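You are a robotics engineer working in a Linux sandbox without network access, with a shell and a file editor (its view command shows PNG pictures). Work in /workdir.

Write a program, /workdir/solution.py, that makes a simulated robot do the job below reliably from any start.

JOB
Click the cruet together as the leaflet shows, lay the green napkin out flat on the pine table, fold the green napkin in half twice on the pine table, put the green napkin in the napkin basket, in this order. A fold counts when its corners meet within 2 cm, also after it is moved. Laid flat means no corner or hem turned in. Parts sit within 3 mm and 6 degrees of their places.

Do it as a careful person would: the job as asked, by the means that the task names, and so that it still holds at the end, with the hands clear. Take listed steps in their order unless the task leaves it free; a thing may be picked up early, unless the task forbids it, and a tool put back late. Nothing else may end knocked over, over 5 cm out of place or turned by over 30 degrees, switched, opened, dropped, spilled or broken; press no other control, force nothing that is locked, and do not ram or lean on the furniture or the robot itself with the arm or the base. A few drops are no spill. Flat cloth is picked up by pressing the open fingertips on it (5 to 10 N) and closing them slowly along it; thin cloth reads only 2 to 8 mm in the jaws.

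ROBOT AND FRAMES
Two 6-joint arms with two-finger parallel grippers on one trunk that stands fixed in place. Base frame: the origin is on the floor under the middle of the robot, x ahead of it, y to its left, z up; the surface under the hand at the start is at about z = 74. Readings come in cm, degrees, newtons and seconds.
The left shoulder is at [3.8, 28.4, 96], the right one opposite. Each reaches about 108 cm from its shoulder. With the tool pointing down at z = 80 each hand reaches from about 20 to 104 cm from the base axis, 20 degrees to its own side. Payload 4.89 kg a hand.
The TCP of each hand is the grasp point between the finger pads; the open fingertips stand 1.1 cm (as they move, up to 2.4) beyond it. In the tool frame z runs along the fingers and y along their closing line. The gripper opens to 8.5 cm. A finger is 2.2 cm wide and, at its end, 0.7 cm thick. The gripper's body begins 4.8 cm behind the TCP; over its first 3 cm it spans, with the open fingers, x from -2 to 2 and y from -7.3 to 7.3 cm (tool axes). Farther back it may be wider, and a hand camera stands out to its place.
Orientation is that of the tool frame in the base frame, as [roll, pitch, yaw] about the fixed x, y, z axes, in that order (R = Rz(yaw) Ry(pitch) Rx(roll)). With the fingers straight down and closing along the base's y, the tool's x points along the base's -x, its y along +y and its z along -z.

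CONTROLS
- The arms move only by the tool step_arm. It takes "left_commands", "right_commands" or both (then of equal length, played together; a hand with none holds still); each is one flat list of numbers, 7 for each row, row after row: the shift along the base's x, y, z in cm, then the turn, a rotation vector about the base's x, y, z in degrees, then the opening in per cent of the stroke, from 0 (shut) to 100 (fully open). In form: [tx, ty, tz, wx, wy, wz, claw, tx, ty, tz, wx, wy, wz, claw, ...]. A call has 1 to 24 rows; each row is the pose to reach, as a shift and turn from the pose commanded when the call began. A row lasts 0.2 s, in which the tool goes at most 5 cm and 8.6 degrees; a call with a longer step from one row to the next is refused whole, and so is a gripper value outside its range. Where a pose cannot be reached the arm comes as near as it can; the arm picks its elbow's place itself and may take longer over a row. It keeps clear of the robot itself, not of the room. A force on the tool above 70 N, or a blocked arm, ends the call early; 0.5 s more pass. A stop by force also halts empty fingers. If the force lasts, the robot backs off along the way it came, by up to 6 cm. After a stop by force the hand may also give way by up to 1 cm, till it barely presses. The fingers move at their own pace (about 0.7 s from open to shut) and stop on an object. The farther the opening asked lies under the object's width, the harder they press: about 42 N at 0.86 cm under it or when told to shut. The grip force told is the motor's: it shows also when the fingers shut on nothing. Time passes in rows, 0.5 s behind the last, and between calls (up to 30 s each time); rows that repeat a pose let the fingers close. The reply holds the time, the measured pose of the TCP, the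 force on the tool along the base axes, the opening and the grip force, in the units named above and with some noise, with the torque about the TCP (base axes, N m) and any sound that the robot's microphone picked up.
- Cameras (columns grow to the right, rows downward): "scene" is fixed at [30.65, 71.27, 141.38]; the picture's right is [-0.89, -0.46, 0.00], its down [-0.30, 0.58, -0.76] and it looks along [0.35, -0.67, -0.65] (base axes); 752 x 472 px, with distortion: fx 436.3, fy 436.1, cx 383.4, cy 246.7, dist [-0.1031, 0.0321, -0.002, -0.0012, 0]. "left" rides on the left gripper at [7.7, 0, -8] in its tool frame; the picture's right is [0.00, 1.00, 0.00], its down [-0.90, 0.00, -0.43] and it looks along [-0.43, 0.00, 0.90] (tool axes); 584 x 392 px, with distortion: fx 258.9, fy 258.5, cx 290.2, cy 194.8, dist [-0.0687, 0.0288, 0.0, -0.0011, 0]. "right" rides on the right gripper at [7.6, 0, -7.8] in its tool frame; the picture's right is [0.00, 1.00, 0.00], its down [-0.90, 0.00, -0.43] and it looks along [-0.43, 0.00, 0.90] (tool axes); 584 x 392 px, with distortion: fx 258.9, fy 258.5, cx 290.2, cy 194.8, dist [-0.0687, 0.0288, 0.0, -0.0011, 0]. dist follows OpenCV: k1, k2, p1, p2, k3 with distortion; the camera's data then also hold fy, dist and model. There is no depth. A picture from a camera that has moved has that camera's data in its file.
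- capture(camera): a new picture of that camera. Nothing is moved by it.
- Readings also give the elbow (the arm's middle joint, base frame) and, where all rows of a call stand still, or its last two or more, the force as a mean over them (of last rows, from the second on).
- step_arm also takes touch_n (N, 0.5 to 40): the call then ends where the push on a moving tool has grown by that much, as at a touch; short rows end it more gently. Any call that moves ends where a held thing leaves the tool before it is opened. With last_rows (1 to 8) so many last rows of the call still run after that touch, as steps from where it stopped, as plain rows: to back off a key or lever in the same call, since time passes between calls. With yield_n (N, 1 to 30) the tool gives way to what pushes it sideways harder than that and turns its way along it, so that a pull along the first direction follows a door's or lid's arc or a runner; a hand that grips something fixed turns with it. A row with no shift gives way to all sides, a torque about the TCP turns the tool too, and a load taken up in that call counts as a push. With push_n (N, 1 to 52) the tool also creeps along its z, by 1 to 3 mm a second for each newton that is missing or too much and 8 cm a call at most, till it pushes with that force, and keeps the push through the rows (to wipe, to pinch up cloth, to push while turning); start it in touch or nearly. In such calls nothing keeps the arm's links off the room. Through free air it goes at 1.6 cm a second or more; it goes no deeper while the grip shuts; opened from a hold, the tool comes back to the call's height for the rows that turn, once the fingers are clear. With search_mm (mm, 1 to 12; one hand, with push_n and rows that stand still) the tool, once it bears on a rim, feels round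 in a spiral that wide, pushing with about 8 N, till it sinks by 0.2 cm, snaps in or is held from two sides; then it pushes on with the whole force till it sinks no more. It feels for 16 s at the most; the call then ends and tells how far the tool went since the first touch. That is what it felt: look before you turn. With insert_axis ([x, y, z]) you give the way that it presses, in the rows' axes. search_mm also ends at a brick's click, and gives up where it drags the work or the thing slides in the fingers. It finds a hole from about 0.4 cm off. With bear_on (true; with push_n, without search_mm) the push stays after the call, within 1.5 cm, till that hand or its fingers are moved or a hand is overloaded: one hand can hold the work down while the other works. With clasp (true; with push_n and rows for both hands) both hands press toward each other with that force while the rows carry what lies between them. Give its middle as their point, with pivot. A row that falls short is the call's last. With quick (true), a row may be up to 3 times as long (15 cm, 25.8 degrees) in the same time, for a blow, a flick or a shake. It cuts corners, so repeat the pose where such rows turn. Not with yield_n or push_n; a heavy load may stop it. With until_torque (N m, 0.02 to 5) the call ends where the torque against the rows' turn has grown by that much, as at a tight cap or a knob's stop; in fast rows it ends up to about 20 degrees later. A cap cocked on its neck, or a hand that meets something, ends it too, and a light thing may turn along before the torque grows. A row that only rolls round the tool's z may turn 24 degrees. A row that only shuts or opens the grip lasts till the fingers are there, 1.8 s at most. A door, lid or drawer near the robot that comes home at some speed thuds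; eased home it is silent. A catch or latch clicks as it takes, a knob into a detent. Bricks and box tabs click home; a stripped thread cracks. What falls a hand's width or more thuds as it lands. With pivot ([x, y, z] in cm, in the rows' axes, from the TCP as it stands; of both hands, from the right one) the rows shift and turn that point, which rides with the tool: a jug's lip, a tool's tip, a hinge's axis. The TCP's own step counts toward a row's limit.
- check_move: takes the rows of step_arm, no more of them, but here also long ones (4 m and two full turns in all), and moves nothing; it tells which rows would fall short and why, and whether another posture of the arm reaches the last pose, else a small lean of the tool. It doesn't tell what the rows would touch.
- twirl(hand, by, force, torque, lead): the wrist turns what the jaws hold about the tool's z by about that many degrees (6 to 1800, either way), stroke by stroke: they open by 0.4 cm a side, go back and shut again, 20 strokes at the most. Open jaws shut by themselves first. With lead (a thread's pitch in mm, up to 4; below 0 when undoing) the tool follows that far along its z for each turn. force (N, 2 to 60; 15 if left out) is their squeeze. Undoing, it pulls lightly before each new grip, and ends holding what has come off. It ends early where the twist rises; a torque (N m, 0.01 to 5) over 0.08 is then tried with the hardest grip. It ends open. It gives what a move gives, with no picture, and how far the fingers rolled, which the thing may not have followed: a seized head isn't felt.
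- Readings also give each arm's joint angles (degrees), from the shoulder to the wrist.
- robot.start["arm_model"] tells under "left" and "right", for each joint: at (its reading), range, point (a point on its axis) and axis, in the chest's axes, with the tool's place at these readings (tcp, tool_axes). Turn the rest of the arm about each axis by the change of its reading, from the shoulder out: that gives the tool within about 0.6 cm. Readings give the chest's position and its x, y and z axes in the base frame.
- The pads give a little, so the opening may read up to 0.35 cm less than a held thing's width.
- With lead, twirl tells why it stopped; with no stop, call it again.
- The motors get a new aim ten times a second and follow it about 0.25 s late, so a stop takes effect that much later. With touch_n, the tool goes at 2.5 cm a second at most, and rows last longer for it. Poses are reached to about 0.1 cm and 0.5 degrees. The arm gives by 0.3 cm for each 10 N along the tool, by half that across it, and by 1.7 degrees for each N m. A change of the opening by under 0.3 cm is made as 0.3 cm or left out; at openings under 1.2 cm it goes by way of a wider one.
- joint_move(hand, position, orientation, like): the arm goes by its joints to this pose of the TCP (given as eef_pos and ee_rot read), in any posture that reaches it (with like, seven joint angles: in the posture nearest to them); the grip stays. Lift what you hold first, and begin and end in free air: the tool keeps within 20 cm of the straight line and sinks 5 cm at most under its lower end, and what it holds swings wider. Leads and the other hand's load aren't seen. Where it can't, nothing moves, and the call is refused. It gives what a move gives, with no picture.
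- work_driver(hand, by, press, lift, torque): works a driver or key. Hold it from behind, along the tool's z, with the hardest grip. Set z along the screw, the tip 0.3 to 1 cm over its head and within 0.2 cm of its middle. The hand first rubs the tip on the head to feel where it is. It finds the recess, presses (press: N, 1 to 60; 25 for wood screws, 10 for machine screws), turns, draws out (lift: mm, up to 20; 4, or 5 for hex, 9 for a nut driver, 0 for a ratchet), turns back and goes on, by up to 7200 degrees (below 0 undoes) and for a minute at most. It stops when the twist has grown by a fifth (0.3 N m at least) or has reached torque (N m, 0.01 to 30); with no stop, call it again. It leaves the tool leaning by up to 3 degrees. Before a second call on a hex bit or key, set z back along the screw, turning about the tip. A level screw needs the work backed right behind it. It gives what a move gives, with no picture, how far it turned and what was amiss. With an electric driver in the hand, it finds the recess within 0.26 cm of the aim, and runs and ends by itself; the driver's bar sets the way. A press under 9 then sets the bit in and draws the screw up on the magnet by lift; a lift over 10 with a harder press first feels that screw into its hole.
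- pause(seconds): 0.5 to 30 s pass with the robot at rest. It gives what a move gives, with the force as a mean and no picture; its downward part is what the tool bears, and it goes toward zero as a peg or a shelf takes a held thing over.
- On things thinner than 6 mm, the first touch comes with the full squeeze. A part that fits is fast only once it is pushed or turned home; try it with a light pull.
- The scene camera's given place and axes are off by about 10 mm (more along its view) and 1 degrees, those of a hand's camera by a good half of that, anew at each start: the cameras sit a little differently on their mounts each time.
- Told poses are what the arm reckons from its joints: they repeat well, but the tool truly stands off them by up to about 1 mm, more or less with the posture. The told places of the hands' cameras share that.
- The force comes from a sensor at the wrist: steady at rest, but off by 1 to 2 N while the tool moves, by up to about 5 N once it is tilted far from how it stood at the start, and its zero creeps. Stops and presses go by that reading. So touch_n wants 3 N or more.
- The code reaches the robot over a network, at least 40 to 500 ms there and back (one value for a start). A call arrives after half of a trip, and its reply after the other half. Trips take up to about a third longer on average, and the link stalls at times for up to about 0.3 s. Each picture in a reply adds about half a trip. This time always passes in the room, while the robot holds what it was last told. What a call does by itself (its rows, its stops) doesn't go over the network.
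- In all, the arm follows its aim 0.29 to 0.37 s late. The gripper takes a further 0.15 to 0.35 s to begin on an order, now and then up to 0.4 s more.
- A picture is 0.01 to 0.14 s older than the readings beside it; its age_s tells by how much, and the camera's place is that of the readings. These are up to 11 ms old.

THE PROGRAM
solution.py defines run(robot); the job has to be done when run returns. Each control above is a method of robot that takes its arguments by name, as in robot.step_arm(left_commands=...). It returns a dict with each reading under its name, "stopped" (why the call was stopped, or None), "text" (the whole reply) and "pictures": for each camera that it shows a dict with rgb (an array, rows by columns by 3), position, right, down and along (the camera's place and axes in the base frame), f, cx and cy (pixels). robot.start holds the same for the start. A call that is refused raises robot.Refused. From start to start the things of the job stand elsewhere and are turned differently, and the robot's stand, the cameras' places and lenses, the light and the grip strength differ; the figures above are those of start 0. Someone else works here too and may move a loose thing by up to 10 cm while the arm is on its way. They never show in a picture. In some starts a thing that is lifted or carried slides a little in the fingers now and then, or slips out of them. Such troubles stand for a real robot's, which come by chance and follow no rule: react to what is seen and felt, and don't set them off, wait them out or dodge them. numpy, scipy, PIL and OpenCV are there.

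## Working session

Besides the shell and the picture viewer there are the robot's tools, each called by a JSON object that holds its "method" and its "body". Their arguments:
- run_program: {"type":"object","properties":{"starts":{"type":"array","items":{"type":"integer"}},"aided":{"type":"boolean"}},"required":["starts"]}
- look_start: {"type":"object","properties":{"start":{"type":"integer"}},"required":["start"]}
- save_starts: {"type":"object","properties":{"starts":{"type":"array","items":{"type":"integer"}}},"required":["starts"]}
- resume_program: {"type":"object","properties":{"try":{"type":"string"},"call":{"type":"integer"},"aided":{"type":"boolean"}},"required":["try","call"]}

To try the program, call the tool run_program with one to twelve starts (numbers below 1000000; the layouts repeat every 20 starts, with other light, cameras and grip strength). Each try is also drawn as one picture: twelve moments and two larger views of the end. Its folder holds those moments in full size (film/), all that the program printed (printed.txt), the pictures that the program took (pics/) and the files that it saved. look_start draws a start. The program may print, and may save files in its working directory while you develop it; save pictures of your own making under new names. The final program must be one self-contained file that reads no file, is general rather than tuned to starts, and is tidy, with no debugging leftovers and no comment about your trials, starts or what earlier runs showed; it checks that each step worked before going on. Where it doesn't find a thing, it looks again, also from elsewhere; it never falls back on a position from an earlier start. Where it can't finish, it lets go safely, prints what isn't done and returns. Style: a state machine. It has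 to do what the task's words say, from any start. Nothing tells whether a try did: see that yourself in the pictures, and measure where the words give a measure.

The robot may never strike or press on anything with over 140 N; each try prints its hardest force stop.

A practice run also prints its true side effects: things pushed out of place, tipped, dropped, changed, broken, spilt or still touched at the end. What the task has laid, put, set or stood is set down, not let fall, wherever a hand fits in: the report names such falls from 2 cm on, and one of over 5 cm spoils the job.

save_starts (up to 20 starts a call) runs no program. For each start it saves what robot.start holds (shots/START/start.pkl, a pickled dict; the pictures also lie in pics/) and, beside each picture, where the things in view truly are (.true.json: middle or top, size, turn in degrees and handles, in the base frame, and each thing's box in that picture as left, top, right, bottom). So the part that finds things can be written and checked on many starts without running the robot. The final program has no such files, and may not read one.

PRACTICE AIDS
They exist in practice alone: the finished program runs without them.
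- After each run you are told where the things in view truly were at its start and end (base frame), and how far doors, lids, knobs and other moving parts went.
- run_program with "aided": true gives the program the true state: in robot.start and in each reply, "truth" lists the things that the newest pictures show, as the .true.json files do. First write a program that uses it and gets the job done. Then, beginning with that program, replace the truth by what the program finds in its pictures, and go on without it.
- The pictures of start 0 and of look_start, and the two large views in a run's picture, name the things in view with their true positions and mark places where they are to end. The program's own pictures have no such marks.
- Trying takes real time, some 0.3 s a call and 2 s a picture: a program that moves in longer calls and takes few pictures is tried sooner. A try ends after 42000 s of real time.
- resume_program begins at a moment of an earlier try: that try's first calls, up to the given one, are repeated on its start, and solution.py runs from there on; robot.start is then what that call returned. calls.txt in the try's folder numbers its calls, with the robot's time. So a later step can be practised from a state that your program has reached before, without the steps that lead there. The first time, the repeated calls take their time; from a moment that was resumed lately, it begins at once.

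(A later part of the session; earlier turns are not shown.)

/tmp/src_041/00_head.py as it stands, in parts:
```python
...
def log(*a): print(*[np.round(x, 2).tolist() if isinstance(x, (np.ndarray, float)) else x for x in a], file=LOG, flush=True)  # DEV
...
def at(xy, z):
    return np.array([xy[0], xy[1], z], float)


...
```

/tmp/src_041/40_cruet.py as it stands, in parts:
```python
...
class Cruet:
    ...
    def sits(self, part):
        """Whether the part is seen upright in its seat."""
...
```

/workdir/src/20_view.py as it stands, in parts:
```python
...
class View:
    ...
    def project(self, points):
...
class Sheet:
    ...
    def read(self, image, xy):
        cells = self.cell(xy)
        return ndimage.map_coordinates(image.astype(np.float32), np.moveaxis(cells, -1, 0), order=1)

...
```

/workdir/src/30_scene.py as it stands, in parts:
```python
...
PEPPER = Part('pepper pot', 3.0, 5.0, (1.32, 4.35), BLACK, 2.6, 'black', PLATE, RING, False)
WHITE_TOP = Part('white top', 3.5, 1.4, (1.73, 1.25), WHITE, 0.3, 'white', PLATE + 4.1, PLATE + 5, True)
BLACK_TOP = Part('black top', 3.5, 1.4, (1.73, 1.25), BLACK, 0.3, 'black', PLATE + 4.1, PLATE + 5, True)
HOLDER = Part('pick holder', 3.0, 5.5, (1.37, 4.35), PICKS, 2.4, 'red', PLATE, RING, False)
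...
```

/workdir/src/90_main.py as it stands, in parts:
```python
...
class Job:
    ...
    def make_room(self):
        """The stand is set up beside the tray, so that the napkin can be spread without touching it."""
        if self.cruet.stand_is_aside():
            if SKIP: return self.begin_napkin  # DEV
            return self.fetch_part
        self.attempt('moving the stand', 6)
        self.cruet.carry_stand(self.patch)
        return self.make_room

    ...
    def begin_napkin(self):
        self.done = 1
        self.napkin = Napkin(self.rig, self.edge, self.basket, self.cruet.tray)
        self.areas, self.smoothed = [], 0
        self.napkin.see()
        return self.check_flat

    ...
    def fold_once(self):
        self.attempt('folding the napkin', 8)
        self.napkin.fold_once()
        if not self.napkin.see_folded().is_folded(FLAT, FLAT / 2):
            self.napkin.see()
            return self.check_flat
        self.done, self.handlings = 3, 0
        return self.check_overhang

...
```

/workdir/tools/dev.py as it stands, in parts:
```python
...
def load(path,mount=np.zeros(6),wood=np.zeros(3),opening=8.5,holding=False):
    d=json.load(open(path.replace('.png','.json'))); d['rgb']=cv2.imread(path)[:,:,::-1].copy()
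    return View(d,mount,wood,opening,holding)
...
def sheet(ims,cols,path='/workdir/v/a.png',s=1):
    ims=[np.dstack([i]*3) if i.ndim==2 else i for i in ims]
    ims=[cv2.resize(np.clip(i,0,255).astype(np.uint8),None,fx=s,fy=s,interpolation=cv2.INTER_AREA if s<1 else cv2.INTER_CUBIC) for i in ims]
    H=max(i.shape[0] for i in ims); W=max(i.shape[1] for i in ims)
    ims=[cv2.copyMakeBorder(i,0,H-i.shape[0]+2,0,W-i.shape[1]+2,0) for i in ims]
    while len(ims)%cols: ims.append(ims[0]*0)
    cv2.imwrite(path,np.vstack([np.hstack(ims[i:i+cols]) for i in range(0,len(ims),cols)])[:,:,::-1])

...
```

{"method": "run_program", "body": {"starts": [60,61,62,64,67,68,69,70,74,76,78,79], "aided": true}}

```text
start 60: the program ran to its end; ended at 729 s after 388 calls; force stops 0; side effects: none; picture: runs/042_start60/film.png
truly, at the start (base frame, cm): cruet stand middle [55.7, -12.3, 75.5], turned -4.0 degrees; cruet salt pot middle [63.7, -38.4, 76.9], turned -92.0 degrees; cruet pepper pot middle [63.9, -31.6, 76.9], turned -92.0 degrees; pick holder middle [71.2, -38.7, 77.1], turned -92.0 degrees; cruet handle middle [71.4, -31.9, 80.4], turned -92.0 degrees; white cruet top middle [56.4, -31.3, 75.1], turned -92.0 degrees; black cruet top middle [56.2, -38.1, 75.1], turned -92.0 degrees; green napkin middle [62.0, 8.2, 75.6], its own corners [[72.2, 11.2, 75.0], [68.3, 0.2, 74.1], [66.8, 0.4, 77.2], [47.0, 13.9, 74.1]], 38% lying open; pine table top [87.5, -20.5, 74.0], turned -90.0 degrees; linen basket top [59.5, 32.0, 74.5], turned -92.0 degrees; napkin basket middle [59.5, 32.0, 76.0], turned -92.0 degrees; cruet tray middle [63.8, -35.0, 75.7], turned -92.0 degrees
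truly, at the end (base frame, cm): cruet stand middle [64.3, -53.4, 75.5], turned -18.0 degrees; cruet salt pot middle [60.8, -54.2, 77.7], turned -138.0 degrees; cruet pepper pot middle [66.7, -56.1, 77.7], turned -98.0 degrees; pick holder middle [65.4, -49.9, 77.9], turned -112.0 degrees; cruet handle middle [64.3, -53.4, 81.2], turned -92.0 degrees; white cruet top middle [60.8, -54.2, 80.0], turned -158.0 degrees; black cruet top middle [66.7, -56.1, 80.0], turned -8.0 degrees; green napkin middle [59.9, 31.9, 74.8], its own corners [[66.7, 24.8, 74.6], [66.7, 24.9, 74.7], [66.4, 24.4, 74.7], [65.4, 24.5, 74.8]], 27% lying open; pine table top [87.5, -20.5, 74.0], turned -90.0 degrees; linen basket top [59.5, 32.0, 74.5], turned -92.0 degrees; napkin basket middle [59.5, 32.0, 76.0], turned -92.0 degrees; cruet tray middle [63.8, -35.0, 75.7], turned -92.0 degrees
All done.

start 61: the program ran to its end; ended at 377 s after 201 calls; force stops 0; side effects: none; picture: runs/042_start61/film.png
truly, at the start (base frame, cm): cruet stand middle [63.2, -30.7, 75.5], turned 134.0 degrees; cruet salt pot middle [61.1, -52.2, 76.9], turned -95.0 degrees; cruet pepper pot middle [61.7, -45.5, 76.9], turned -95.0 degrees; pick holder middle [68.5, -52.9, 77.1], turned -95.0 degrees; cruet handle middle [69.1, -46.1, 80.4], turned -95.0 degrees; white cruet top middle [54.2, -44.8, 75.1], turned -95.0 degrees; black cruet top middle [53.6, -51.6, 75.1], turned -95.0 degrees; green napkin middle [62.0, -6.8, 75.6], its own corners [[72.2, -3.8, 75.0], [68.3, -14.8, 74.1], [66.8, -14.6, 77.2], [47.0, -1.1, 74.1]], 38% lying open; pine table top [87.5, -35.5, 74.0], turned -90.0 degrees; linen basket top [60.9, 16.0, 74.5], turned -91.0 degrees; napkin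 basket middle [60.9, 16.0, 76.0], turned -91.0 degrees; cruet tray middle [61.4, -48.9, 75.7], turned -95.0 degrees
truly, at the end (base frame, cm): cruet stand middle [63.1, -67.1, 75.5], turned 137.0 degrees; cruet salt pot middle [66.6, -67.9, 77.7], turned -132.0 degrees; cruet pepper pot middle [62.1, -63.7, 77.7], turned -82.0 degrees; pick holder middle [60.6, -69.8, 77.9], turned -134.0 degrees; cruet handle middle [69.1, -46.1, 80.4], turned -95.0 degrees; white cruet top middle [66.6, -67.9, 80.0], turned -151.0 degrees; black cruet top middle [62.1, -63.7, 80.0], turned -167.0 degrees; green napkin middle [62.0, -6.8, 75.6], its own corners [[72.2, -3.8, 75.0], [68.3, -14.8, 74.1], [66.8, -14.6, 77.2], [47.0, -1.1, 74.1]], 38% lying open; pine table top [87.5, -35.5, 74.0], turned -90.0 degrees; linen basket top [60.9, 16.0, 74.5], turned -91.0 degrees; cruet tray middle [61.4, -48.9, 75.7], turned -95.0 degrees
Stopped: seating the pick holder failed 6 times
Not done: click the cruet together; lay the napkin flat; fold it once; fold it again; put it in the basket

start 62: the program ran to its end; ended at 360 s after 203 calls; force stops 0; side effects: none; picture: runs/042_start62/film.png
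truly, at the start (base frame, cm): cruet stand middle [61.8, -24.5, 75.5], turned -163.0 degrees; cruet salt pot middle [58.5, -47.9, 76.9], turned -90.0 degrees; cruet pepper pot middle [58.5, -41.1, 76.9], turned -90.0 degrees; pick holder middle [66.0, -47.9, 77.1], turned -90.0 degrees; cruet handle middle [66.0, -41.1, 80.4], turned -90.0 degrees; white cruet top middle [51.0, -41.1, 75.1], turned -90.0 degrees; black cruet top middle [51.0, -47.9, 75.1], turned -90.0 degrees; green napkin middle [57.0, -1.8, 75.6], its own corners [[67.2, 1.2, 75.0], [63.3, -9.8, 74.1], [61.8, -9.6, 77.2], [42.0, 3.9, 74.1]], 38% lying open; pine table top [82.5, -30.5, 74.0], turned -90.0 degrees; linen basket top [54.7, 20.9, 74.5], turned -92.0 degrees; napkin basket middle [54.7, 20.9, 76.0], turned -92.0 degrees; cruet tray middle [58.5, -44.5, 75.7], turned -90.0 degrees
truly, at the end (base frame, cm): cruet stand middle [59.3, -61.7, 75.5], turned -174.0 degrees; cruet salt pot middle [62.2, -59.6, 77.7], turned -57.0 degrees; cruet pepper pot middle [56.0, -60.2, 77.7], turned -97.0 degrees; pick holder middle [59.6, -65.2, 77.9], turned 110.0 degrees; cruet handle middle [66.0, -41.1, 80.4], turned -90.0 degrees; white cruet top middle [62.2, -59.6, 80.0], turned -6.0 degrees; black cruet top middle [56.0, -60.2, 80.0], turned -7.0 degrees; green napkin middle [57.0, -1.8, 75.6], its own corners [[67.2, 1.2, 75.0], [63.3, -9.8, 74.1], [61.8, -9.6, 77.2], [42.0, 3.9, 74.1]], 38% lying open; pine table top [82.5, -30.5, 74.0], turned -90.0 degrees; cruet tray middle [58.5, -44.5, 75.7], turned -90.0 degrees; napkin basket middle [54.7, 20.9, 76.0], turned -92.0 degrees
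Stopped: seating the pick holder failed 6 times
Not done: click the cruet together; lay the napkin flat; fold it once; fold it again; put it in the basket

start 64: the program ran to its end; ended at 1011 s after 476 calls; force stops 0; side effects: none; picture: runs/042_start64/film.png
truly, at the start (base frame, cm): cruet stand middle [48.1, -23.1, 75.5], turned 33.0 degrees; cruet salt pot middle [49.0, -47.4, 76.9], turned -89.0 degrees; cruet pepper pot middle [48.9, -40.6, 76.9], turned -89.0 degrees; pick holder middle [56.5, -47.2, 77.1], turned -89.0 degrees; cruet handle middle [56.4, -40.5, 80.4], turned -89.0 degrees; white cruet top middle [41.4, -40.7, 75.1], turned -89.0 degrees; black cruet top middle [41.5, -47.5, 75.1], turned -89.0 degrees; green napkin middle [47.0, -1.8, 75.6], its own corners [[57.2, 1.2, 75.0], [53.3, -9.8, 74.1], [51.8, -9.6, 77.2], [32.0, 3.9, 74.1]], 38% lying open; pine table top [72.5, -30.5, 74.0], turned -90.0 degrees; linen basket top [46.7, 22.5, 74.5], turned -90.0 degrees; cruet tray middle [49.0, -44.0, 75.7], turned -89.0 degrees; napkin basket middle [46.7, 22.5, 76.0], turned -90.0 degrees
truly, at the end (base frame, cm): cruet stand middle [50.6, -60.7, 75.5], turned 24.0 degrees; cruet salt pot middle [48.5, -63.6, 77.7], turned -36.0 degrees; cruet pepper pot middle [54.3, -61.2, 77.7], turned -71.0 degrees; pick holder middle [49.2, -57.5, 77.9], turned 121.0 degrees; cruet handle middle [50.6, -60.7, 81.2], turned -77.0 degrees; white cruet top middle [48.5, -63.6, 80.0], turned -1.0 degrees; black cruet top middle [54.3, -61.2, 80.0], turned -104.0 degrees; green napkin middle [60.4, -13.3, 74.6], its own corners [[59.4, -11.1, 74.3], [43.2, -16.9, 74.1], [64.9, -30.3, 74.9], [67.8, -13.9, 74.9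]], 53% lying open; pine table top [72.5, -30.5, 74.0], turned -90.0 degrees; linen basket top [46.7, 22.5, 74.5], turned -90.0 degrees; cruet tray middle [49.0, -44.0, 75.7], turned -89.0 degrees; napkin basket middle [46.7, 22.5, 76.0], turned -90.0 degrees
Not done: lay the napkin flat; fold it once; fold it again; put it in the basket

start 67: the program ran to its end; ended at 696 s after 372 calls; force stops 0; side effects: none; picture: runs/042_start67/film.png
truly, at the start (base frame, cm): cruet stand middle [52.6, -24.6, 75.5], turned 107.0 degrees; cruet salt pot middle [48.5, -47.9, 76.9], turned -90.0 degrees; cruet pepper pot middle [48.5, -41.1, 76.9], turned -90.0 degrees; pick holder middle [56.0, -47.9, 77.1], turned -90.0 degrees; cruet handle middle [56.0, -41.1, 80.4], turned -90.0 degrees; white cruet top middle [41.0, -41.1, 75.1], turned -90.0 degrees; black cruet top middle [41.0, -47.9, 75.1], turned -90.0 degrees; green napkin middle [47.0, -1.8, 75.6], its own corners [[57.2, 1.2, 75.0], [53.3, -9.8, 74.1], [51.8, -9.6, 77.2], [32.0, 3.9, 74.1]], 38% lying open; pine table top [72.5, -30.5, 74.0], turned -90.0 degrees; linen basket top [45.7, 21.5, 74.5], turned -93.0 degrees; cruet tray middle [48.5, -44.5, 75.7], turned -90.0 degrees; napkin basket middle [45.7, 21.5, 76.0], turned -93.0 degrees
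truly, at the end (base frame, cm): cruet stand middle [49.5, -62.5, 75.5], turned 100.0 degrees; cruet salt pot middle [51.9, -65.2, 77.7], turned -56.0 degrees; cruet pepper pot middle [50.7, -59.1, 77.7], turned -109.0 degrees; pick holder middle [46.0, -63.0, 77.9], turned -169.0 degrees; cruet handle middle [49.5, -62.5, 81.2], turned -90.0 degrees; white cruet top middle [51.9, -65.2, 80.0], turned -7.0 degrees; black cruet top middle [50.7, -59.1, 80.0], turned -27.0 degrees; green napkin middle [45.2, 21.2, 74.8], its own corners [[50.5, 13.9, 74.9], [52.5, 14.0, 74.6], [52.5, 14.0, 74.7], [50.7, 13.6, 74.8]], 28% lying open; pine table top [72.5, -30.5, 74.0], turned -90.0 degrees; linen basket top [45.8, 21.5, 74.5], turned -93.0 degrees; cruet tray middle [48.5, -44.5, 75.7], turned -90.0 degrees; napkin basket middle [45.8, 21.5, 76.0], turned -93.0 degrees
All done.

start 68: the program ran to its end; ended at 334 s after 204 calls; force stops 0; side effects: none; picture: runs/042_start68/film.png
truly, at the start (base frame, cm): cruet stand middle [68.4, -31.5, 75.5], turned -114.0 degrees; cruet salt pot middle [66.8, -52.0, 76.9], turned -88.0 degrees; cruet pepper pot middle [66.6, -45.2, 76.9], turned -88.0 degrees; pick holder middle [74.3, -51.7, 77.1], turned -88.0 degrees; cruet handle middle [74.1, -44.9, 80.4], turned -88.0 degrees; white cruet top middle [59.1, -45.4, 75.1], turned -88.0 degrees; black cruet top middle [59.3, -52.2, 75.1], turned -88.0 degrees; green napkin middle [67.0, -6.8, 75.6], its own corners [[77.2, -3.8, 75.0], [73.3, -14.8, 74.1], [71.8, -14.6, 77.2], [52.0, -1.1, 74.1]], 38% lying open; pine table top [92.5, -35.5, 74.0], turned -90.0 degrees; linen basket top [66.7, 17.5, 74.5], turned -90.0 degrees; napkin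 basket middle [66.7, 17.5, 76.0], turned -90.0 degrees; cruet tray middle [66.7, -48.6, 75.7], turned -88.0 degrees
truly, at the end (base frame, cm): cruet stand middle [68.1, -66.1, 75.5], turned -119.0 degrees; cruet salt pot middle [68.1, -62.5, 77.7], turned -48.0 degrees; cruet pepper pot middle [65.0, -68.0, 77.7], turned -68.0 degrees; pick holder middle [71.2, -67.9, 77.9], turned 163.0 degrees; cruet handle middle [74.1, -44.9, 80.4], turned -88.0 degrees; white cruet top middle [68.1, -62.5, 80.0], turned -28.0 degrees; black cruet top middle [65.0, -68.0, 80.0], turned -19.0 degrees; green napkin middle [67.0, -6.8, 75.6], its own corners [[77.2, -3.8, 75.0], [73.3, -14.8, 74.1], [71.8, -14.6, 77.2], [52.0, -1.1, 74.1]], 38% lying open; pine table top [92.5, -35.5, 74.0], turned -90.0 degrees; linen basket top [66.7, 17.5, 74.5], turned -90.0 degrees; cruet tray middle [66.7, -48.6, 75.7], turned -88.0 degrees
Stopped: seating the pick holder failed 6 times
Not done: click the cruet together; lay the napkin flat; fold it once; fold it again; put it in the basket

start 69: the program ran to its end; ended at 402 s after 210 calls; force stops 0; side effects: none; picture: runs/042_start69/film.png
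truly, at the start (base frame, cm): cruet stand middle [55.4, -27.5, 75.5], turned -48.0 degrees; cruet salt pot middle [54.4, -53.7, 76.9], turned -82.0 degrees; cruet pepper pot middle [53.4, -47.0, 76.9], turned -82.0 degrees; pick holder middle [61.9, -52.7, 77.1], turned -82.0 degrees; cruet handle middle [60.9, -45.9, 80.4], turned -82.0 degrees; white cruet top middle [46.0, -48.1, 75.1], turned -82.0 degrees; black cruet top middle [47.0, -54.8, 75.1], turned -82.0 degrees; green napkin middle [52.0, -6.8, 75.6], its own corners [[62.2, -3.8, 75.0], [58.3, -14.8, 74.1], [56.8, -14.6, 77.2], [37.0, -1.1, 74.1]], 38% lying open; pine table top [77.5, -35.5, 74.0], turned -90.0 degrees; linen basket top [49.2, 16.3, 74.5], turned -90.0 degrees; cruet tray middle [53.9, -50.4, 75.7], turned -82.0 degrees; napkin basket middle [49.2, 16.3, 76.0], turned -90.0 degrees
truly, at the end (base frame, cm): cruet stand middle [55.0, -68.8, 75.5], turned -56.0 degrees; cruet salt pot middle [51.8, -67.2, 77.7], turned -49.0 degrees; cruet pepper pot middle [55.3, -72.3, 77.7], turned -99.0 degrees; pick holder middle [57.9, -66.7, 77.9], turned -141.0 degrees; cruet handle middle [60.9, -45.9, 80.4], turned -82.0 degrees; white cruet top middle [51.8, -67.2, 80.0], turned -159.0 degrees; black cruet top middle [55.3, -72.3, 80.0], turned -11.0 degrees; green napkin middle [52.0, -6.8, 75.6], its own corners [[62.2, -3.8, 75.0], [58.3, -14.8, 74.1], [56.8, -14.6, 77.2], [37.0, -1.1, 74.1]], 38% lying open; pine table top [77.5, -35.5, 74.0], turned -90.0 degrees; linen basket top [49.2, 16.3, 74.5], turned -90.0 degrees; cruet tray middle [53.9, -50.4, 75.7], turned -82.0 degrees
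Stopped: seating the pick holder failed 6 times
Not done: click the cruet together; lay the napkin flat; fold it once; fold it again; put it in the basket

start 70: the program ran to its end; ended at 11 s after 13 calls; force stops 0; side effects: none; picture: runs/042_start70/film.png
truly, at the start (base frame, cm): cruet stand middle [44.6, -28.6, 75.5], turned 63.0 degrees; cruet salt pot middle [45.5, -53.6, 76.9], turned -88.0 degrees; cruet pepper pot middle [45.2, -46.8, 76.9], turned -88.0 degrees; pick holder middle [53.0, -53.3, 77.1], turned -88.0 degrees; cruet handle middle [52.7, -46.5, 80.4], turned -88.0 degrees; white cruet top middle [37.8, -47.1, 75.1], turned -88.0 degrees; black cruet top middle [38.0, -53.9, 75.1], turned -88.0 degrees; green napkin middle [47.0, -6.8, 75.6], its own corners [[57.2, -3.8, 75.0], [53.3, -14.8, 74.1], [51.8, -14.6, 77.2], [32.0, -1.1, 74.1]], 38% lying open; pine table top [72.5, -35.5, 74.0], turned -90.0 degrees; linen basket top [45.6, 13.7, 74.5], turned -92.0 degrees; cruet tray middle [45.4, -50.2, 75.7], turned -88.0 degrees; napkin basket middle [45.6, 13.7, 76.0], turned -92.0 degrees
truly, at the end (base frame, cm): cruet stand middle [44.6, -28.6, 75.5], turned 63.0 degrees; cruet salt pot middle [45.5, -53.6, 76.9], turned -88.0 degrees; cruet pepper pot middle [45.2, -46.8, 76.9], turned -88.0 degrees; pick holder middle [53.0, -53.3, 77.1], turned -88.0 degrees; cruet handle middle [52.7, -46.5, 80.4], turned -88.0 degrees; white cruet top middle [37.8, -47.1, 75.1], turned -88.0 degrees; black cruet top middle [38.0, -53.9, 75.1], turned -88.0 degrees; green napkin middle [47.0, -6.8, 75.6], its own corners [[57.2, -3.8, 75.0], [53.3, -14.8, 74.1], [51.8, -14.6, 77.2], [32.0, -1.1, 74.1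]], 38% lying open; pine table top [72.5, -35.5, 74.0], turned -90.0 degrees; linen basket top [45.6, 13.7, 74.5], turned -92.0 degrees; cruet tray middle [45.4, -50.2, 75.7], turned -88.0 degrees
Stopped: finding the things failed 4 times
Not done: click the cruet together; lay the napkin flat; fold it once; fold it again; put it in the basket

start 74: the program ran to its end; ended at 317 s after 196 calls; force stops 0; side effects: none; picture: runs/042_start74/film.png
truly, at the start (base frame, cm): cruet stand middle [53.1, -11.8, 75.5], turned -20.0 degrees; cruet salt pot middle [50.9, -38.3, 76.9], turned -93.0 degrees; cruet pepper pot middle [51.3, -31.5, 76.9], turned -93.0 degrees; pick holder middle [58.4, -38.7, 77.1], turned -93.0 degrees; cruet handle middle [58.8, -31.9, 80.4], turned -93.0 degrees; white cruet top middle [43.8, -31.1, 75.1], turned -93.0 degrees; black cruet top middle [43.5, -37.9, 75.1], turned -93.0 degrees; green napkin middle [52.0, 8.2, 75.6], its own corners [[62.2, 11.2, 75.0], [58.3, 0.2, 74.1], [56.8, 0.4, 77.2], [37.0, 13.9, 74.1]], 38% lying open; pine table top [77.5, -20.5, 74.0], turned -90.0 degrees; linen basket top [50.9, 30.5, 74.5], turned -90.0 degrees; cruet tray middle [51.1, -34.9, 75.7], turned -93.0 degrees; napkin basket middle [50.9, 30.5, 76.0], turned -90.0 degrees
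truly, at the end (base frame, cm): cruet stand middle [53.1, -52.8, 75.5], turned -20.0 degrees; cruet salt pot middle [49.6, -53.4, 77.7], turned -132.0 degrees; cruet pepper pot middle [55.4, -55.6, 77.7], turned -93.0 degrees; pick holder middle [54.3, -49.5, 77.9], turned -123.0 degrees; cruet handle middle [58.8, -31.9, 80.4], turned -93.0 degrees; white cruet top middle [49.6, -53.4, 80.0], turned -153.0 degrees; black cruet top middle [55.4, -55.6, 80.0], turned -172.0 degrees; green napkin middle [52.0, 8.2, 75.6], its own corners [[62.2, 11.2, 75.0], [58.3, 0.2, 74.1], [56.8, 0.4, 77.2], [37.0, 13.9, 74.1]], 38% lying open; pine table top [77.5, -20.5, 74.0], turned -90.0 degrees; cruet tray middle [51.1, -34.9, 75.7], turned -93.0 degrees; napkin basket middle [50.9, 30.5, 76.0], turned -90.0 degrees
Stopped: seating the pick holder failed 6 times
Not done: click the cruet together; lay the napkin flat; fold it once; fold it again; put it in the basket

start 76: the program ran to its end; ended at 654 s after 374 calls; force stops 0; side effects: none; picture: runs/042_start76/film.png
truly, at the start (base frame, cm): cruet stand middle [72.5, -22.0, 75.5], turned 60.0 degrees; cruet salt pot middle [67.0, -48.2, 76.9], turned -81.0 degrees; cruet pepper pot middle [66.0, -41.5, 76.9], turned -81.0 degrees; pick holder middle [74.5, -47.1, 77.1], turned -81.0 degrees; cruet handle middle [73.4, -40.4, 80.4], turned -81.0 degrees; white cruet top middle [58.6, -42.6, 75.1], turned -81.0 degrees; black cruet top middle [59.6, -49.3, 75.1], turned -81.0 degrees; green napkin middle [67.0, -1.8, 75.6], its own corners [[77.2, 1.2, 75.0], [73.3, -9.8, 74.1], [71.8, -9.6, 77.2], [52.0, 3.9, 74.1]], 38% lying open; pine table top [92.5, -30.5, 74.0], turned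 -90.0 degrees; linen basket top [65.5, 18.8, 74.5], turned -87.0 degrees; napkin basket middle [65.5, 18.8, 76.0], turned -87.0 degrees; cruet tray middle [66.5, -44.8, 75.7], turned -81.0 degrees
truly, at the end (base frame, cm): cruet stand middle [68.5, -64.1, 75.5], turned 60.0 degrees; cruet salt pot middle [68.5, -67.8, 77.7], turned -52.0 degrees; cruet pepper pot middle [71.6, -62.4, 77.7], turned -60.0 degrees; pick holder middle [65.3, -62.3, 77.9], turned 169.0 degrees; cruet handle middle [68.5, -64.1, 81.2], turned -80.0 degrees; white cruet top middle [68.5, -67.8, 80.0], turned -1.0 degrees; black cruet top middle [71.6, -62.4, 80.0], turned -22.0 degrees; green napkin middle [74.8, -19.7, 74.2], its own corners [[62.6, -5.0, 74.2], [89.3, -9.6, 74.1], [86.5, -22.8, 74.1], [59.4, -23.2, 74.1]], 76% lying open; pine table top [92.5, -30.5, 74.0], turned -90.0 degrees; linen basket top [65.7, 19.2, 74.5], turned -88.0 degrees; cruet tray middle [66.5, -44.8, 75.7], turned -81.0 degrees; cruet leaflet middle [115.5, -22.4, 87.3], turned -84.0 degrees
Stopped: the napkin is not to be found
Not done: lay the napkin flat; fold it once; fold it again; put it in the basket

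start 78: the program ran to its end; ended at 968 s after 531 calls; force stops 0; side effects: none; picture: runs/042_start78/film.png
truly, at the start (base frame, cm): cruet stand middle [60.8, -11.3, 75.5], turned 7.0 degrees; cruet salt pot middle [57.0, -32.6, 76.9], turned -91.0 degrees; cruet pepper pot middle [57.2, -25.8, 76.9], turned -91.0 degrees; pick holder middle [64.5, -32.8, 77.1], turned -91.0 degrees; cruet handle middle [64.7, -26.0, 80.4], turned -91.0 degrees; white cruet top middle [49.7, -25.6, 75.1], turned -91.0 degrees; black cruet top middle [49.5, -32.4, 75.1], turned -91.0 degrees; green napkin middle [57.3, 13.2, 75.7], its own corners [[67.3, 16.2, 74.8], [63.3, 5.2, 74.1], [62.0, 6.5, 77.1], [44.3, 13.8, 75.2]], 33% lying open; pine table top [82.5, -15.5, 74.0], turned -90.0 degrees; linen basket top [56.3, 31.3, 74.5], turned -90.0 degrees; napkin basket middle [56.3, 31.3, 76.0], turned -90.0 degrees; cruet tray middle [57.1, -29.2, 75.7], turned -91.0 degrees
truly, at the end (base frame, cm): cruet stand middle [58.8, -46.2, 75.5], turned 6.0 degrees; cruet salt pot middle [56.0, -48.3, 77.7], turned -82.0 degrees; cruet pepper pot middle [62.1, -47.7, 77.7], turned -94.0 degrees; pick holder middle [58.5, -42.6, 77.9], turned 98.0 degrees; cruet handle middle [58.8, -46.2, 81.2], turned -92.0 degrees; white cruet top middle [56.0, -48.3, 80.0], turned -3.0 degrees; black cruet top middle [62.1, -47.7, 80.0], turned -152.0 degrees; green napkin middle [57.3, 33.1, 75.1], its own corners [[66.0, 29.5, 74.6], [63.2, 25.2, 76.2], [64.5, 25.4, 74.6], [54.5, 37.3, 75.3]], 26% lying open; pine table top [82.5, -15.5, 74.0], turned -90.0 degrees; linen basket top [56.6, 32.2, 74.5], turned -92.0 degrees; napkin basket middle [56.6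, 32.2, 76.0], turned -92.0 degrees; cruet tray middle [57.4, -29.8, 75.7], turned -89.0 degrees
All done.

start 79: the program ran to its end; ended at 397 s after 199 calls; force stops 0; side effects: none; picture: runs/042_start79/film.png
truly, at the start (base frame, cm): cruet stand middle [70.8, -18.5, 75.5], turned 46.0 degrees; cruet salt pot middle [68.5, -42.9, 76.9], turned -90.0 degrees; cruet pepper pot middle [68.5, -36.1, 76.9], turned -90.0 degrees; pick holder middle [76.0, -42.9, 77.1], turned -90.0 degrees; cruet handle middle [76.0, -36.1, 80.4], turned -90.0 degrees; white cruet top middle [61.0, -36.1, 75.1], turned -90.0 degrees; black cruet top middle [61.0, -42.9, 75.1], turned -90.0 degrees; green napkin middle [67.0, 3.2, 75.6], its own corners [[77.2, 6.2, 75.0], [73.3, -4.8, 74.1], [71.8, -4.6, 77.2], [52.0, 8.9, 74.1]], 38% lying open; pine table top [92.5, -25.5, 74.0], turned -90.0 degrees; linen basket top [66.7, 27.5, 74.5], turned -90.0 degrees; cruet tray middle [68.5, -39.5, 75.7], turned -90.0 degrees; napkin basket middle [66.7, 27.5, 76.0], turned -90.0 degrees
truly, at the end (base frame, cm): cruet stand middle [70.6, -55.8, 75.5], turned 28.0 degrees; cruet salt pot middle [68.7, -58.9, 77.7], turned -48.0 degrees; cruet pepper pot middle [74.2, -56.0, 77.7], turned -81.0 degrees; pick holder middle [68.9, -52.6, 77.9], turned 140.0 degrees; cruet handle middle [76.0, -36.1, 80.4], turned -90.0 degrees; white cruet top middle [68.7, -58.9, 80.0], turned -10.0 degrees; black cruet top middle [74.2, -56.0, 80.0], turned -14.0 degrees; green napkin middle [67.0, 3.2, 75.6], its own corners [[77.2, 6.2, 75.0], [73.3, -4.8, 74.1], [71.8, -4.6, 77.2], [52.0, 8.9, 74.1]], 38% lying open; pine table top [92.5, -25.5, 74.0], turned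 -90.0 degrees; linen basket top [66.7, 27.5, 74.5], turned -90.0 degrees; cruet tray middle [68.5, -39.5, 75.7], turned -90.0 degrees; napkin basket middle [66.7, 27.5, 76.0], turned -90.0 degrees
Stopped: seating the pick holder failed 6 times
Not done: click the cruet together; lay the napkin flat; fold it once; fold it again; put it in the basket
```

```bash
cd /workdir; for d in runs/042_*; do echo "$d $(tr '\n' ' ' < $d/printed.txt | cut -c1-150)"; grep '^STATE' $d/log.txt | awk '{printf "%s ", $2}' | sed 's/fetch_part seat_part check_part/P/g; s/survey calibrate find_things make_room make_room/S/; s/check_flat/c/g; s/lay_out/L/g; s/check_overhang/o/g; s/begin_napkin/N/'; echo; done
```

```text
runs/042_start60 All done. 
S P P P P P P N c L c L c c c c L c fold_once o fold_again o push_to_edge o push_to_edge o stow 
runs/042_start61 Stopped: seating the pick holder failed 6 times Not done: click the cruet together; lay the napkin flat; fold it once; fold it again; put it in the ba
S P P P P P fetch_part fetch_part fetch_part fetch_part fetch_part fetch_part 
runs/042_start62 Stopped: seating the pick holder failed 6 times Not done: click the cruet together; lay the napkin flat; fold it once; fold it again; put it in the ba
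S P P P P P fetch_part fetch_part fetch_part fetch_part fetch_part fetch_part 
runs/042_start64 Not done: lay the napkin flat; fold it once; fold it again; put it in the basket 
S P P P fetch_part P P P N c L c L c L c c c L c fold_once c L c L c L shake_out c L shake_out c L c 
runs/042_start67 All done. 
S P P P P P P N c L c L c L c fold_once o fold_again o push_to_edge o push_to_edge o stow 
runs/042_start68 Stopped: seating the pick holder failed 6 times Not done: click the cruet together; lay the napkin flat; fold it once; fold it again; put it in the ba
S P P P P P fetch_part fetch_part fetch_part fetch_part fetch_part fetch_part 
runs/042_start69 Stopped: seating the pick holder failed 6 times Not done: click the cruet together; lay the napkin flat; fold it once; fold it again; put it in the ba
survey survey S P P P P P fetch_part fetch_part fetch_part fetch_part fetch_part fetch_part 
runs/042_start70 Stopped: finding the things failed 4 times Not done: click the cruet together; lay the napkin flat; fold it once; fold it again; put it in the basket 
survey survey survey survey survey 
runs/042_start74 Stopped: seating the pick holder failed 6 times Not done: click the cruet together; lay the napkin flat; fold it once; fold it again; put it in the ba
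S P P P P P fetch_part fetch_part fetch_part fetch_part fetch_part fetch_part 
runs/042_start76 Stopped: the napkin is not to be found Not done: lay the napkin flat; fold it once; fold it again; put it in the basket 
S P P P P P P N c L c L c L c c c L c L c L c L c L c L c L c L c L c L c L c L c L 
runs/042_start78 All done. 
survey survey S fetch_part P P P P P P N c L shake_out c L c c c fold_once o fold_again o push_to_edge o shake_out c L c L c L c L c fold_once o fold_again o push_to_edge o push_to_edge o stow 
runs/042_start79 Stopped: seating the pick holder failed 6 times Not done: click the cruet together; lay the napkin flat; fold it once; fold it again; put it in the ba
S P P P P P fetch_part fetch_part fetch_part fetch_part fetch_part fetch_part 
```

```bash
cd /workdir
grep -H '^sits' runs/042_*/log.txt | awk -F: '{split($1,a,"/"); printf "%s %s\n", substr(a[2],10), $2}' | sed 's/sits //' | awk '{k=$1; $1=""; r[k]=r[k] " |" $0} END{for(k in r) print k, r[k]}' | sed 's/salt pot/S/;s/pepper pot/P/;s/white top/WT/;s/black top/BT/;s/pick holder/H/g;s/handle/Ha/' | sort; echo; grep -v '^#' runs/042_start70/log.txt | cut -c1-200 | head -30; echo; grep -v '^#' runs/042_start69/log.txt | head -12
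```

```text
60  | S [0.04, 0.0] 0.81 | P [0.0, 0.0] 0.59 | WT [0.12, -0.08] 0.81 | BT [0.12, -0.08] 0.77 | H [0.12, 0.0] 0.63 | Ha [0.2, 0.04] 0.6
61  | S [0.0, -0.04] 0.8 | P [0.12, -0.04] 0.68 | WT [0.08, -0.12] 0.74 | BT [0.28, -0.0] 0.73 | H [-0.76, 0.24] -0.27
62  | S [-0.04, 0.08] 0.75 | P [0.0, -0.12] 0.63 | WT [0.0, -0.04] 0.65 | BT [-0.04, -0.04] 0.74 | H [0.8, 0.0] 0.48
64  | S [-0.04, 0.0] 0.86 | P [0.12, 0.08] 0.74 | WT [0.12, 0.08] 0.83 | BT [-0.04, 0.0] 0.76 | H [0.2, -0.16] 0.71 | Ha [0.08, 0.04] 0.73
67  | S [-0.04, -0.04] 0.78 | P [0.04, -0.08] 0.71 | WT [0.0, -0.08] 0.72 | BT [0.2, -0.04] 0.71 | H [0.16, -0.0] 0.77 | Ha [0.16, -0.0] 0.76
68  | S [0.12, 0.0] 0.84 | P [0.0, -0.12] 0.66 | WT [0.08, -0.04] 0.82 | BT [0.04, -0.12] 0.79 | H [-0.76, -0.24] 0.13
69  | S [0.0, 0.0] 0.82 | P [0.08, 0.04] 0.55 | WT [0.08, -0.12] 0.74 | BT [0.12, 0.0] 0.75 | H [-0.4, -0.32] 0.13
74  | S [-0.04, -0.04] 0.81 | P [-0.08, -0.04] 0.63 | WT [0.12, 0.0] 0.75 | BT [0.16, 0.0] 0.76 | H [0.52, -0.24] 0.73
76  | S [-0.04, -0.12] 0.81 | P [0.04, -0.08] 0.57 | WT [0.08, -0.08] 0.78 | BT [0.04, -0.04] 0.82 | H [0.12, -0.08] 0.69 | Ha [0.16, -0.04] 0.7
78  | S [-0.04, -0.04] 0.84 | P [-0.04, -0.08] 0.65 | WT [0.24, 0.0] 0.82 | BT [0.08, -0.08] 0.77 | H [0.08, -0.04] 0.65 | Ha [0.2, 0.12] 0.69
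79  | S [0.08, 0.0] 0.86 | P [-0.04, 0.16] 0.76 | WT [0.0, 0.0] 0.81 | BT [0.04, -0.16] 0.82 | H [0.28, 0.72] 0.02

STATE survey 0.0 1
   pic 3 left
   pic 4 right
STATE survey 2.3 4
   pic 6 left
   pic 7 right
STATE survey 3.8 7
   pic 9 left
   pic 10 right
STATE survey 6.2 10
   pic 12 left
   pic 13 right
STATE survey 8.1 13
Traceback (most recent call last):
  File "solution.py", line 1790, in run
    state = state()
  File "solution.py", line 1600, in survey
    self.attempt('finding the things', 4)
    ~~~~~~~~~~~~^^^^^^^^^^^^^^^^^^^^^^^^^
  File "solution.py", line 1597, in attempt
    raise Trouble(f'{what} failed {limit} times')
<run_path>.Trouble: finding the things failed 4 times


STATE survey 0.0 1
   pic 3 left
   pic 4 right
STATE survey 1.9 4
   pic 6 left
   pic 7 right
STATE survey 4.5 7
   pic 9 left
   pic 10 right
STATE calibrate 7.9 10
   pic 13 left
   pic 15 left
```

```bash
cd /workdir && cat tools/rows.py; for s in 60 61 62 68 69 74 79; do grep -B3 '^sits pick' runs/042_start$s/log.txt | grep pic | head -3 | tr '\n' ' '; echo; done; ls runs/042_start61/pics | head -8
```

```text
import cv2,numpy as np,sys,glob
# rows.py run cols scale names... lower part of hand pictures
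run=glob.glob(f'runs/{sys.argv[1]}*')[0]; c=int(sys.argv[2]); s=float(sys.argv[3]); ims=[]
for n in sys.argv[4:]:
    im=cv2.imread(sorted(glob.glob(f'{run}/pics/{n}*.png'))[0]); im=im[:262] if n.endswith('_') else im[130:392]
    im=cv2.resize(im,None,fx=s,fy=s,interpolation=cv2.INTER_CUBIC); cv2.putText(im,n,(4,14),0,.5,(255,255,0),1); ims.append(im)
while len(ims)%c: ims.append(ims[0]*0)
cv2.imwrite('v/a.png',np.vstack([np.hstack(ims[i:i+c]) for i in range(0,len(ims),c)]))
   pic 168 right sits pick holder [0.12, 0.0] 0.63 
   pic 171 right sits pick holder [-0.76, 0.24] -0.27 
   pic 173 right sits pick holder [0.8, 0.0] 0.48 
   pic 174 right sits pick holder [-0.76, -0.24] 0.13 
   pic 180 right sits pick holder [-0.4, -0.32] 0.13 
   pic 166 right sits pick holder [0.52, -0.24] 0.73 
   pic 169 right sits pick holder [0.28, 0.72] 0.02 
000_left.json
000_left.png
000_right.json
000_right.png
000_scene.json
000_scene.png
002_left.json
002_left.png
```

```bash
cd /workdir && grep -B4 '^sits pick' runs/042_start61/log.txt | cut -c1-200;  grep -B4 '^sits pick' runs/042_start74/log.txt | cut -c1-200; ls runs/042_start61/pics | grep png | tr '\n' ' ' | cut -c1-900; echo; head -5 runs/042_start61/calls.txt | cut -c1-200
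cat >> tools/dev.py <<'EOF'
def rundir(r): return glob.glob(f'/workdir/runs/{r}*')[0]
def pic(run,n,opening=8.5,holding=False,cal=True):
    """n as in the log"""
    d=rundir(run); f=[x for x in glob.glob(f'{d}/pics/{n-1:03d}_*.png')][0]; h=f.split('_')[-1][:-4]
    if cal and h!='scene': m,w=pickle.load(open(f'{d}/cal.pkl','rb')); return load(f,m[h],w[h],opening,holding)
    return load(f)
def loglines(run): return open(rundir(run)+'/log.txt').read().split('\n')
def pics_before(L,i,k=2): return [int(x.split()[1]) for x in L[:i] if x.startswith('   pic') and 'scene' not in x][-k:]
EOF
python3 - <<'EOF'
exec(open('/workdir/tools/dev.py').read())
ims=[]
for s in (60,61,62,68,69,74,79,64):
    run=f'042_start{s}'; L=loglines(run); i=[k for k,l in enumerate(L) if l.startswith('sits pick')][0]
    c=np.array(eval(L[i-1].split('sockets ')[1].split(']')[0]+']'))
    for n in pics_before(L,i):
        v=pic(run,n); p=v.project(at(c,78)).astype(int); ims.append(cv2.resize(v.rgb[max(p[1]-80,0):p[1]+80,p[0]-80:p[0]+80],(300,300),interpolation=cv2.INTER_CUBIC))
sheet(ims,4)
EOF
```

```text
#170 t=317.0 r [58.92, -64.86, 89.32] F[0.0, 0.5, -0.1] w8.47 g0.0   
   pic 171 right
disc [62.86, -67.09] 0.61
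sockets [62.9, -67.17] 35.0 2.0477269 (2, 0, 1) [[0.01, -0.91, 0.03], [-0.09, -0.82, -0.76], [0.07, 1.19, 0.69]]
sits pick holder [-0.76, 0.24] -0.27
#165 t=265.4 r [49.07, -50.45, 89.51] F[-1.0, -0.2, 0.7] w8.51 g0.0   
   pic 166 right
disc [52.85, -52.69] 0.63
sockets [53.05, -52.73] 76.0 2.2239861 (0, 1, 2) [[1.9, -0.5, -0.36], [-1.25, 0.53, -0.99], [0.34, -0.21, 1.19]]
sits pick holder [0.52, -0.24] 0.73
000_left.png 000_right.png 000_scene.png 002_left.png 003_right.png 007_left.png 009_left.png 012_left.png 014_left.png 017_left.png 019_left.png 023_right.png 026_right.png 028_right.png 031_right.png 033_right.png 036_right.png 039_right.png 041_right.png 044_right.png 047_right.png 049_right.png 052_right.png 067_right.png 070_right.png 072_right.png 082_right.png 094_right.png 097_right.png 099_right.png 109_right.png 120_right.png 123_right.png 125_right.png 134_right.png 146_right.png 148_right.png 151_right.png 160_right.png 177_right.png 179_right.png 181_right.png 190_right.png 201_right.png 204_right.png 206_right.png 208_right.png 210_right.png 212_right.png 215_right.png 217_right.png 219_right.png 221_right.png 223_right.png 226_right.png 228_right.png 230_right.png 232_right.png 234_right.png 236_right.png 

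1 1.9 s step_arm
2 2.1 s capture
3 2.5 s capture
4 4.8 s step_arm
5 6.8 s step_armTraceback (most recent call last):
  File "<stdin>", line 7, in <module>
  File "<string>", line 30, in pic
IndexError: list index out of range
```

View /workdir/v/a.png

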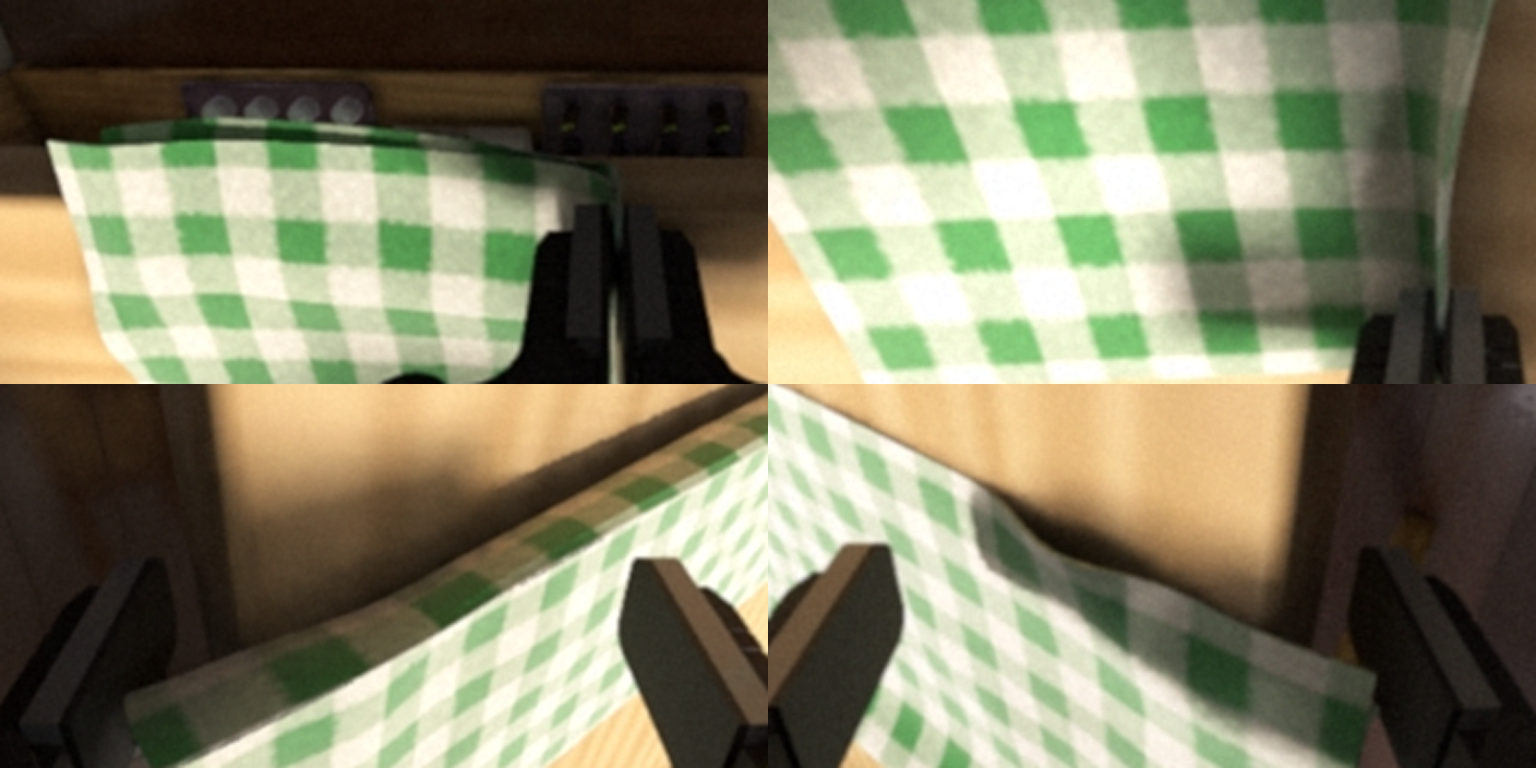

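```bash
cd /workdir && python3 - <<'EOF'
s=open('tools/dev.py').read()
s=s.replace("""f=[x for x in glob.glob(f'{d}/pics/{n-1:03d}_*.png')][0]; h=""","""f=picfile(run,n); h=""")
s+='''def picfile(run,n):
    ns=[int(x.split()[1]) for x in loglines(run) if x.startswith('   pic')]
    fs=sorted((f for f in glob.glob(rundir(run)+'/pics/*.png') if not f.split('/')[-1].startswith('000')),key=lambda f:int(f.split('/')[-1].split('_')[0]))
    return fs[len(fs)-len(ns)+ns.index(n)]
'''
open('tools/dev.py','w').write(s)
EOF
python3 - <<'EOF'
exec(open('/workdir/tools/dev.py').read())
ims=[]
for s in (60,61,62,68,69,74,79,64):
    run=f'042_start{s}'; L=loglines(run); i=[k for k,l in enumerate(L) if l.startswith('sits pick')][0]; print(s,L[i-1])
    c=np.array(eval(L[i-1].split('sockets ')[1].split(']')[0]+']'))
    for n in pics_before(L,i):
        v=pic(run,n); p=v.project(at(c,78)).astype(int); ims.append(cv2.resize(v.rgb[max(p[1]-80,0):p[1]+80,p[0]-80:p[0]+80],(280,280),interpolation=cv2.INTER_CUBIC))
sheet(ims,4)
EOF
```

```text
60 sockets [64.24, -53.55] 71.5 2.447107 (0, 1, 2) [[2.08, -0.52, -0.31], [-1.1, 0.66, -1.14], [0.16, -0.31, 1.36]]
61 sockets [62.9, -67.17] 35.0 2.0477269 (2, 0, 1) [[0.01, -0.91, 0.03], [-0.09, -0.82, -0.76], [0.07, 1.19, 0.69]]
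62 sockets [59.19, -61.73] 19.0 1.7247701 (2, 0, 1) [[-0.35, -0.26, 1.08], [-0.1, -1.0, -1.42], [0.11, 1.16, 0.95]]
68 sockets [68.07, -66.19] 57.5 2.1564262 (2, 0, 1) [[-0.29, -0.33, 0.94], [-0.31, -1.19, -1.32], [0.23, 1.31, 1.1]]
69 sockets [54.96, -68.69] 70.0 1.719129 (0, 1, 2) [[1.12, -0.55, 0.01], [-1.15, -0.48, -1.08], [0.78, 0.83, 1.02]]
74 sockets [53.05, -52.73] 76.0 2.2239861 (0, 1, 2) [[1.9, -0.5, -0.36], [-1.25, 0.53, -0.99], [0.34, -0.21, 1.19]]
79 sockets [70.51, -55.84] 66.5 2.137602 (2, 0, 1) [[-0.26, -0.82, 0.27], [-0.33, -0.6, -0.91], [0.21, 0.75, 0.72]]
64 sockets [50.45, -60.8] 115.5 1.9992167 (0, 1, 2) [[1.79, -0.41, -0.22], [-1.29, 0.46, -1.34], [0.67, -0.18, 1.48]]
```

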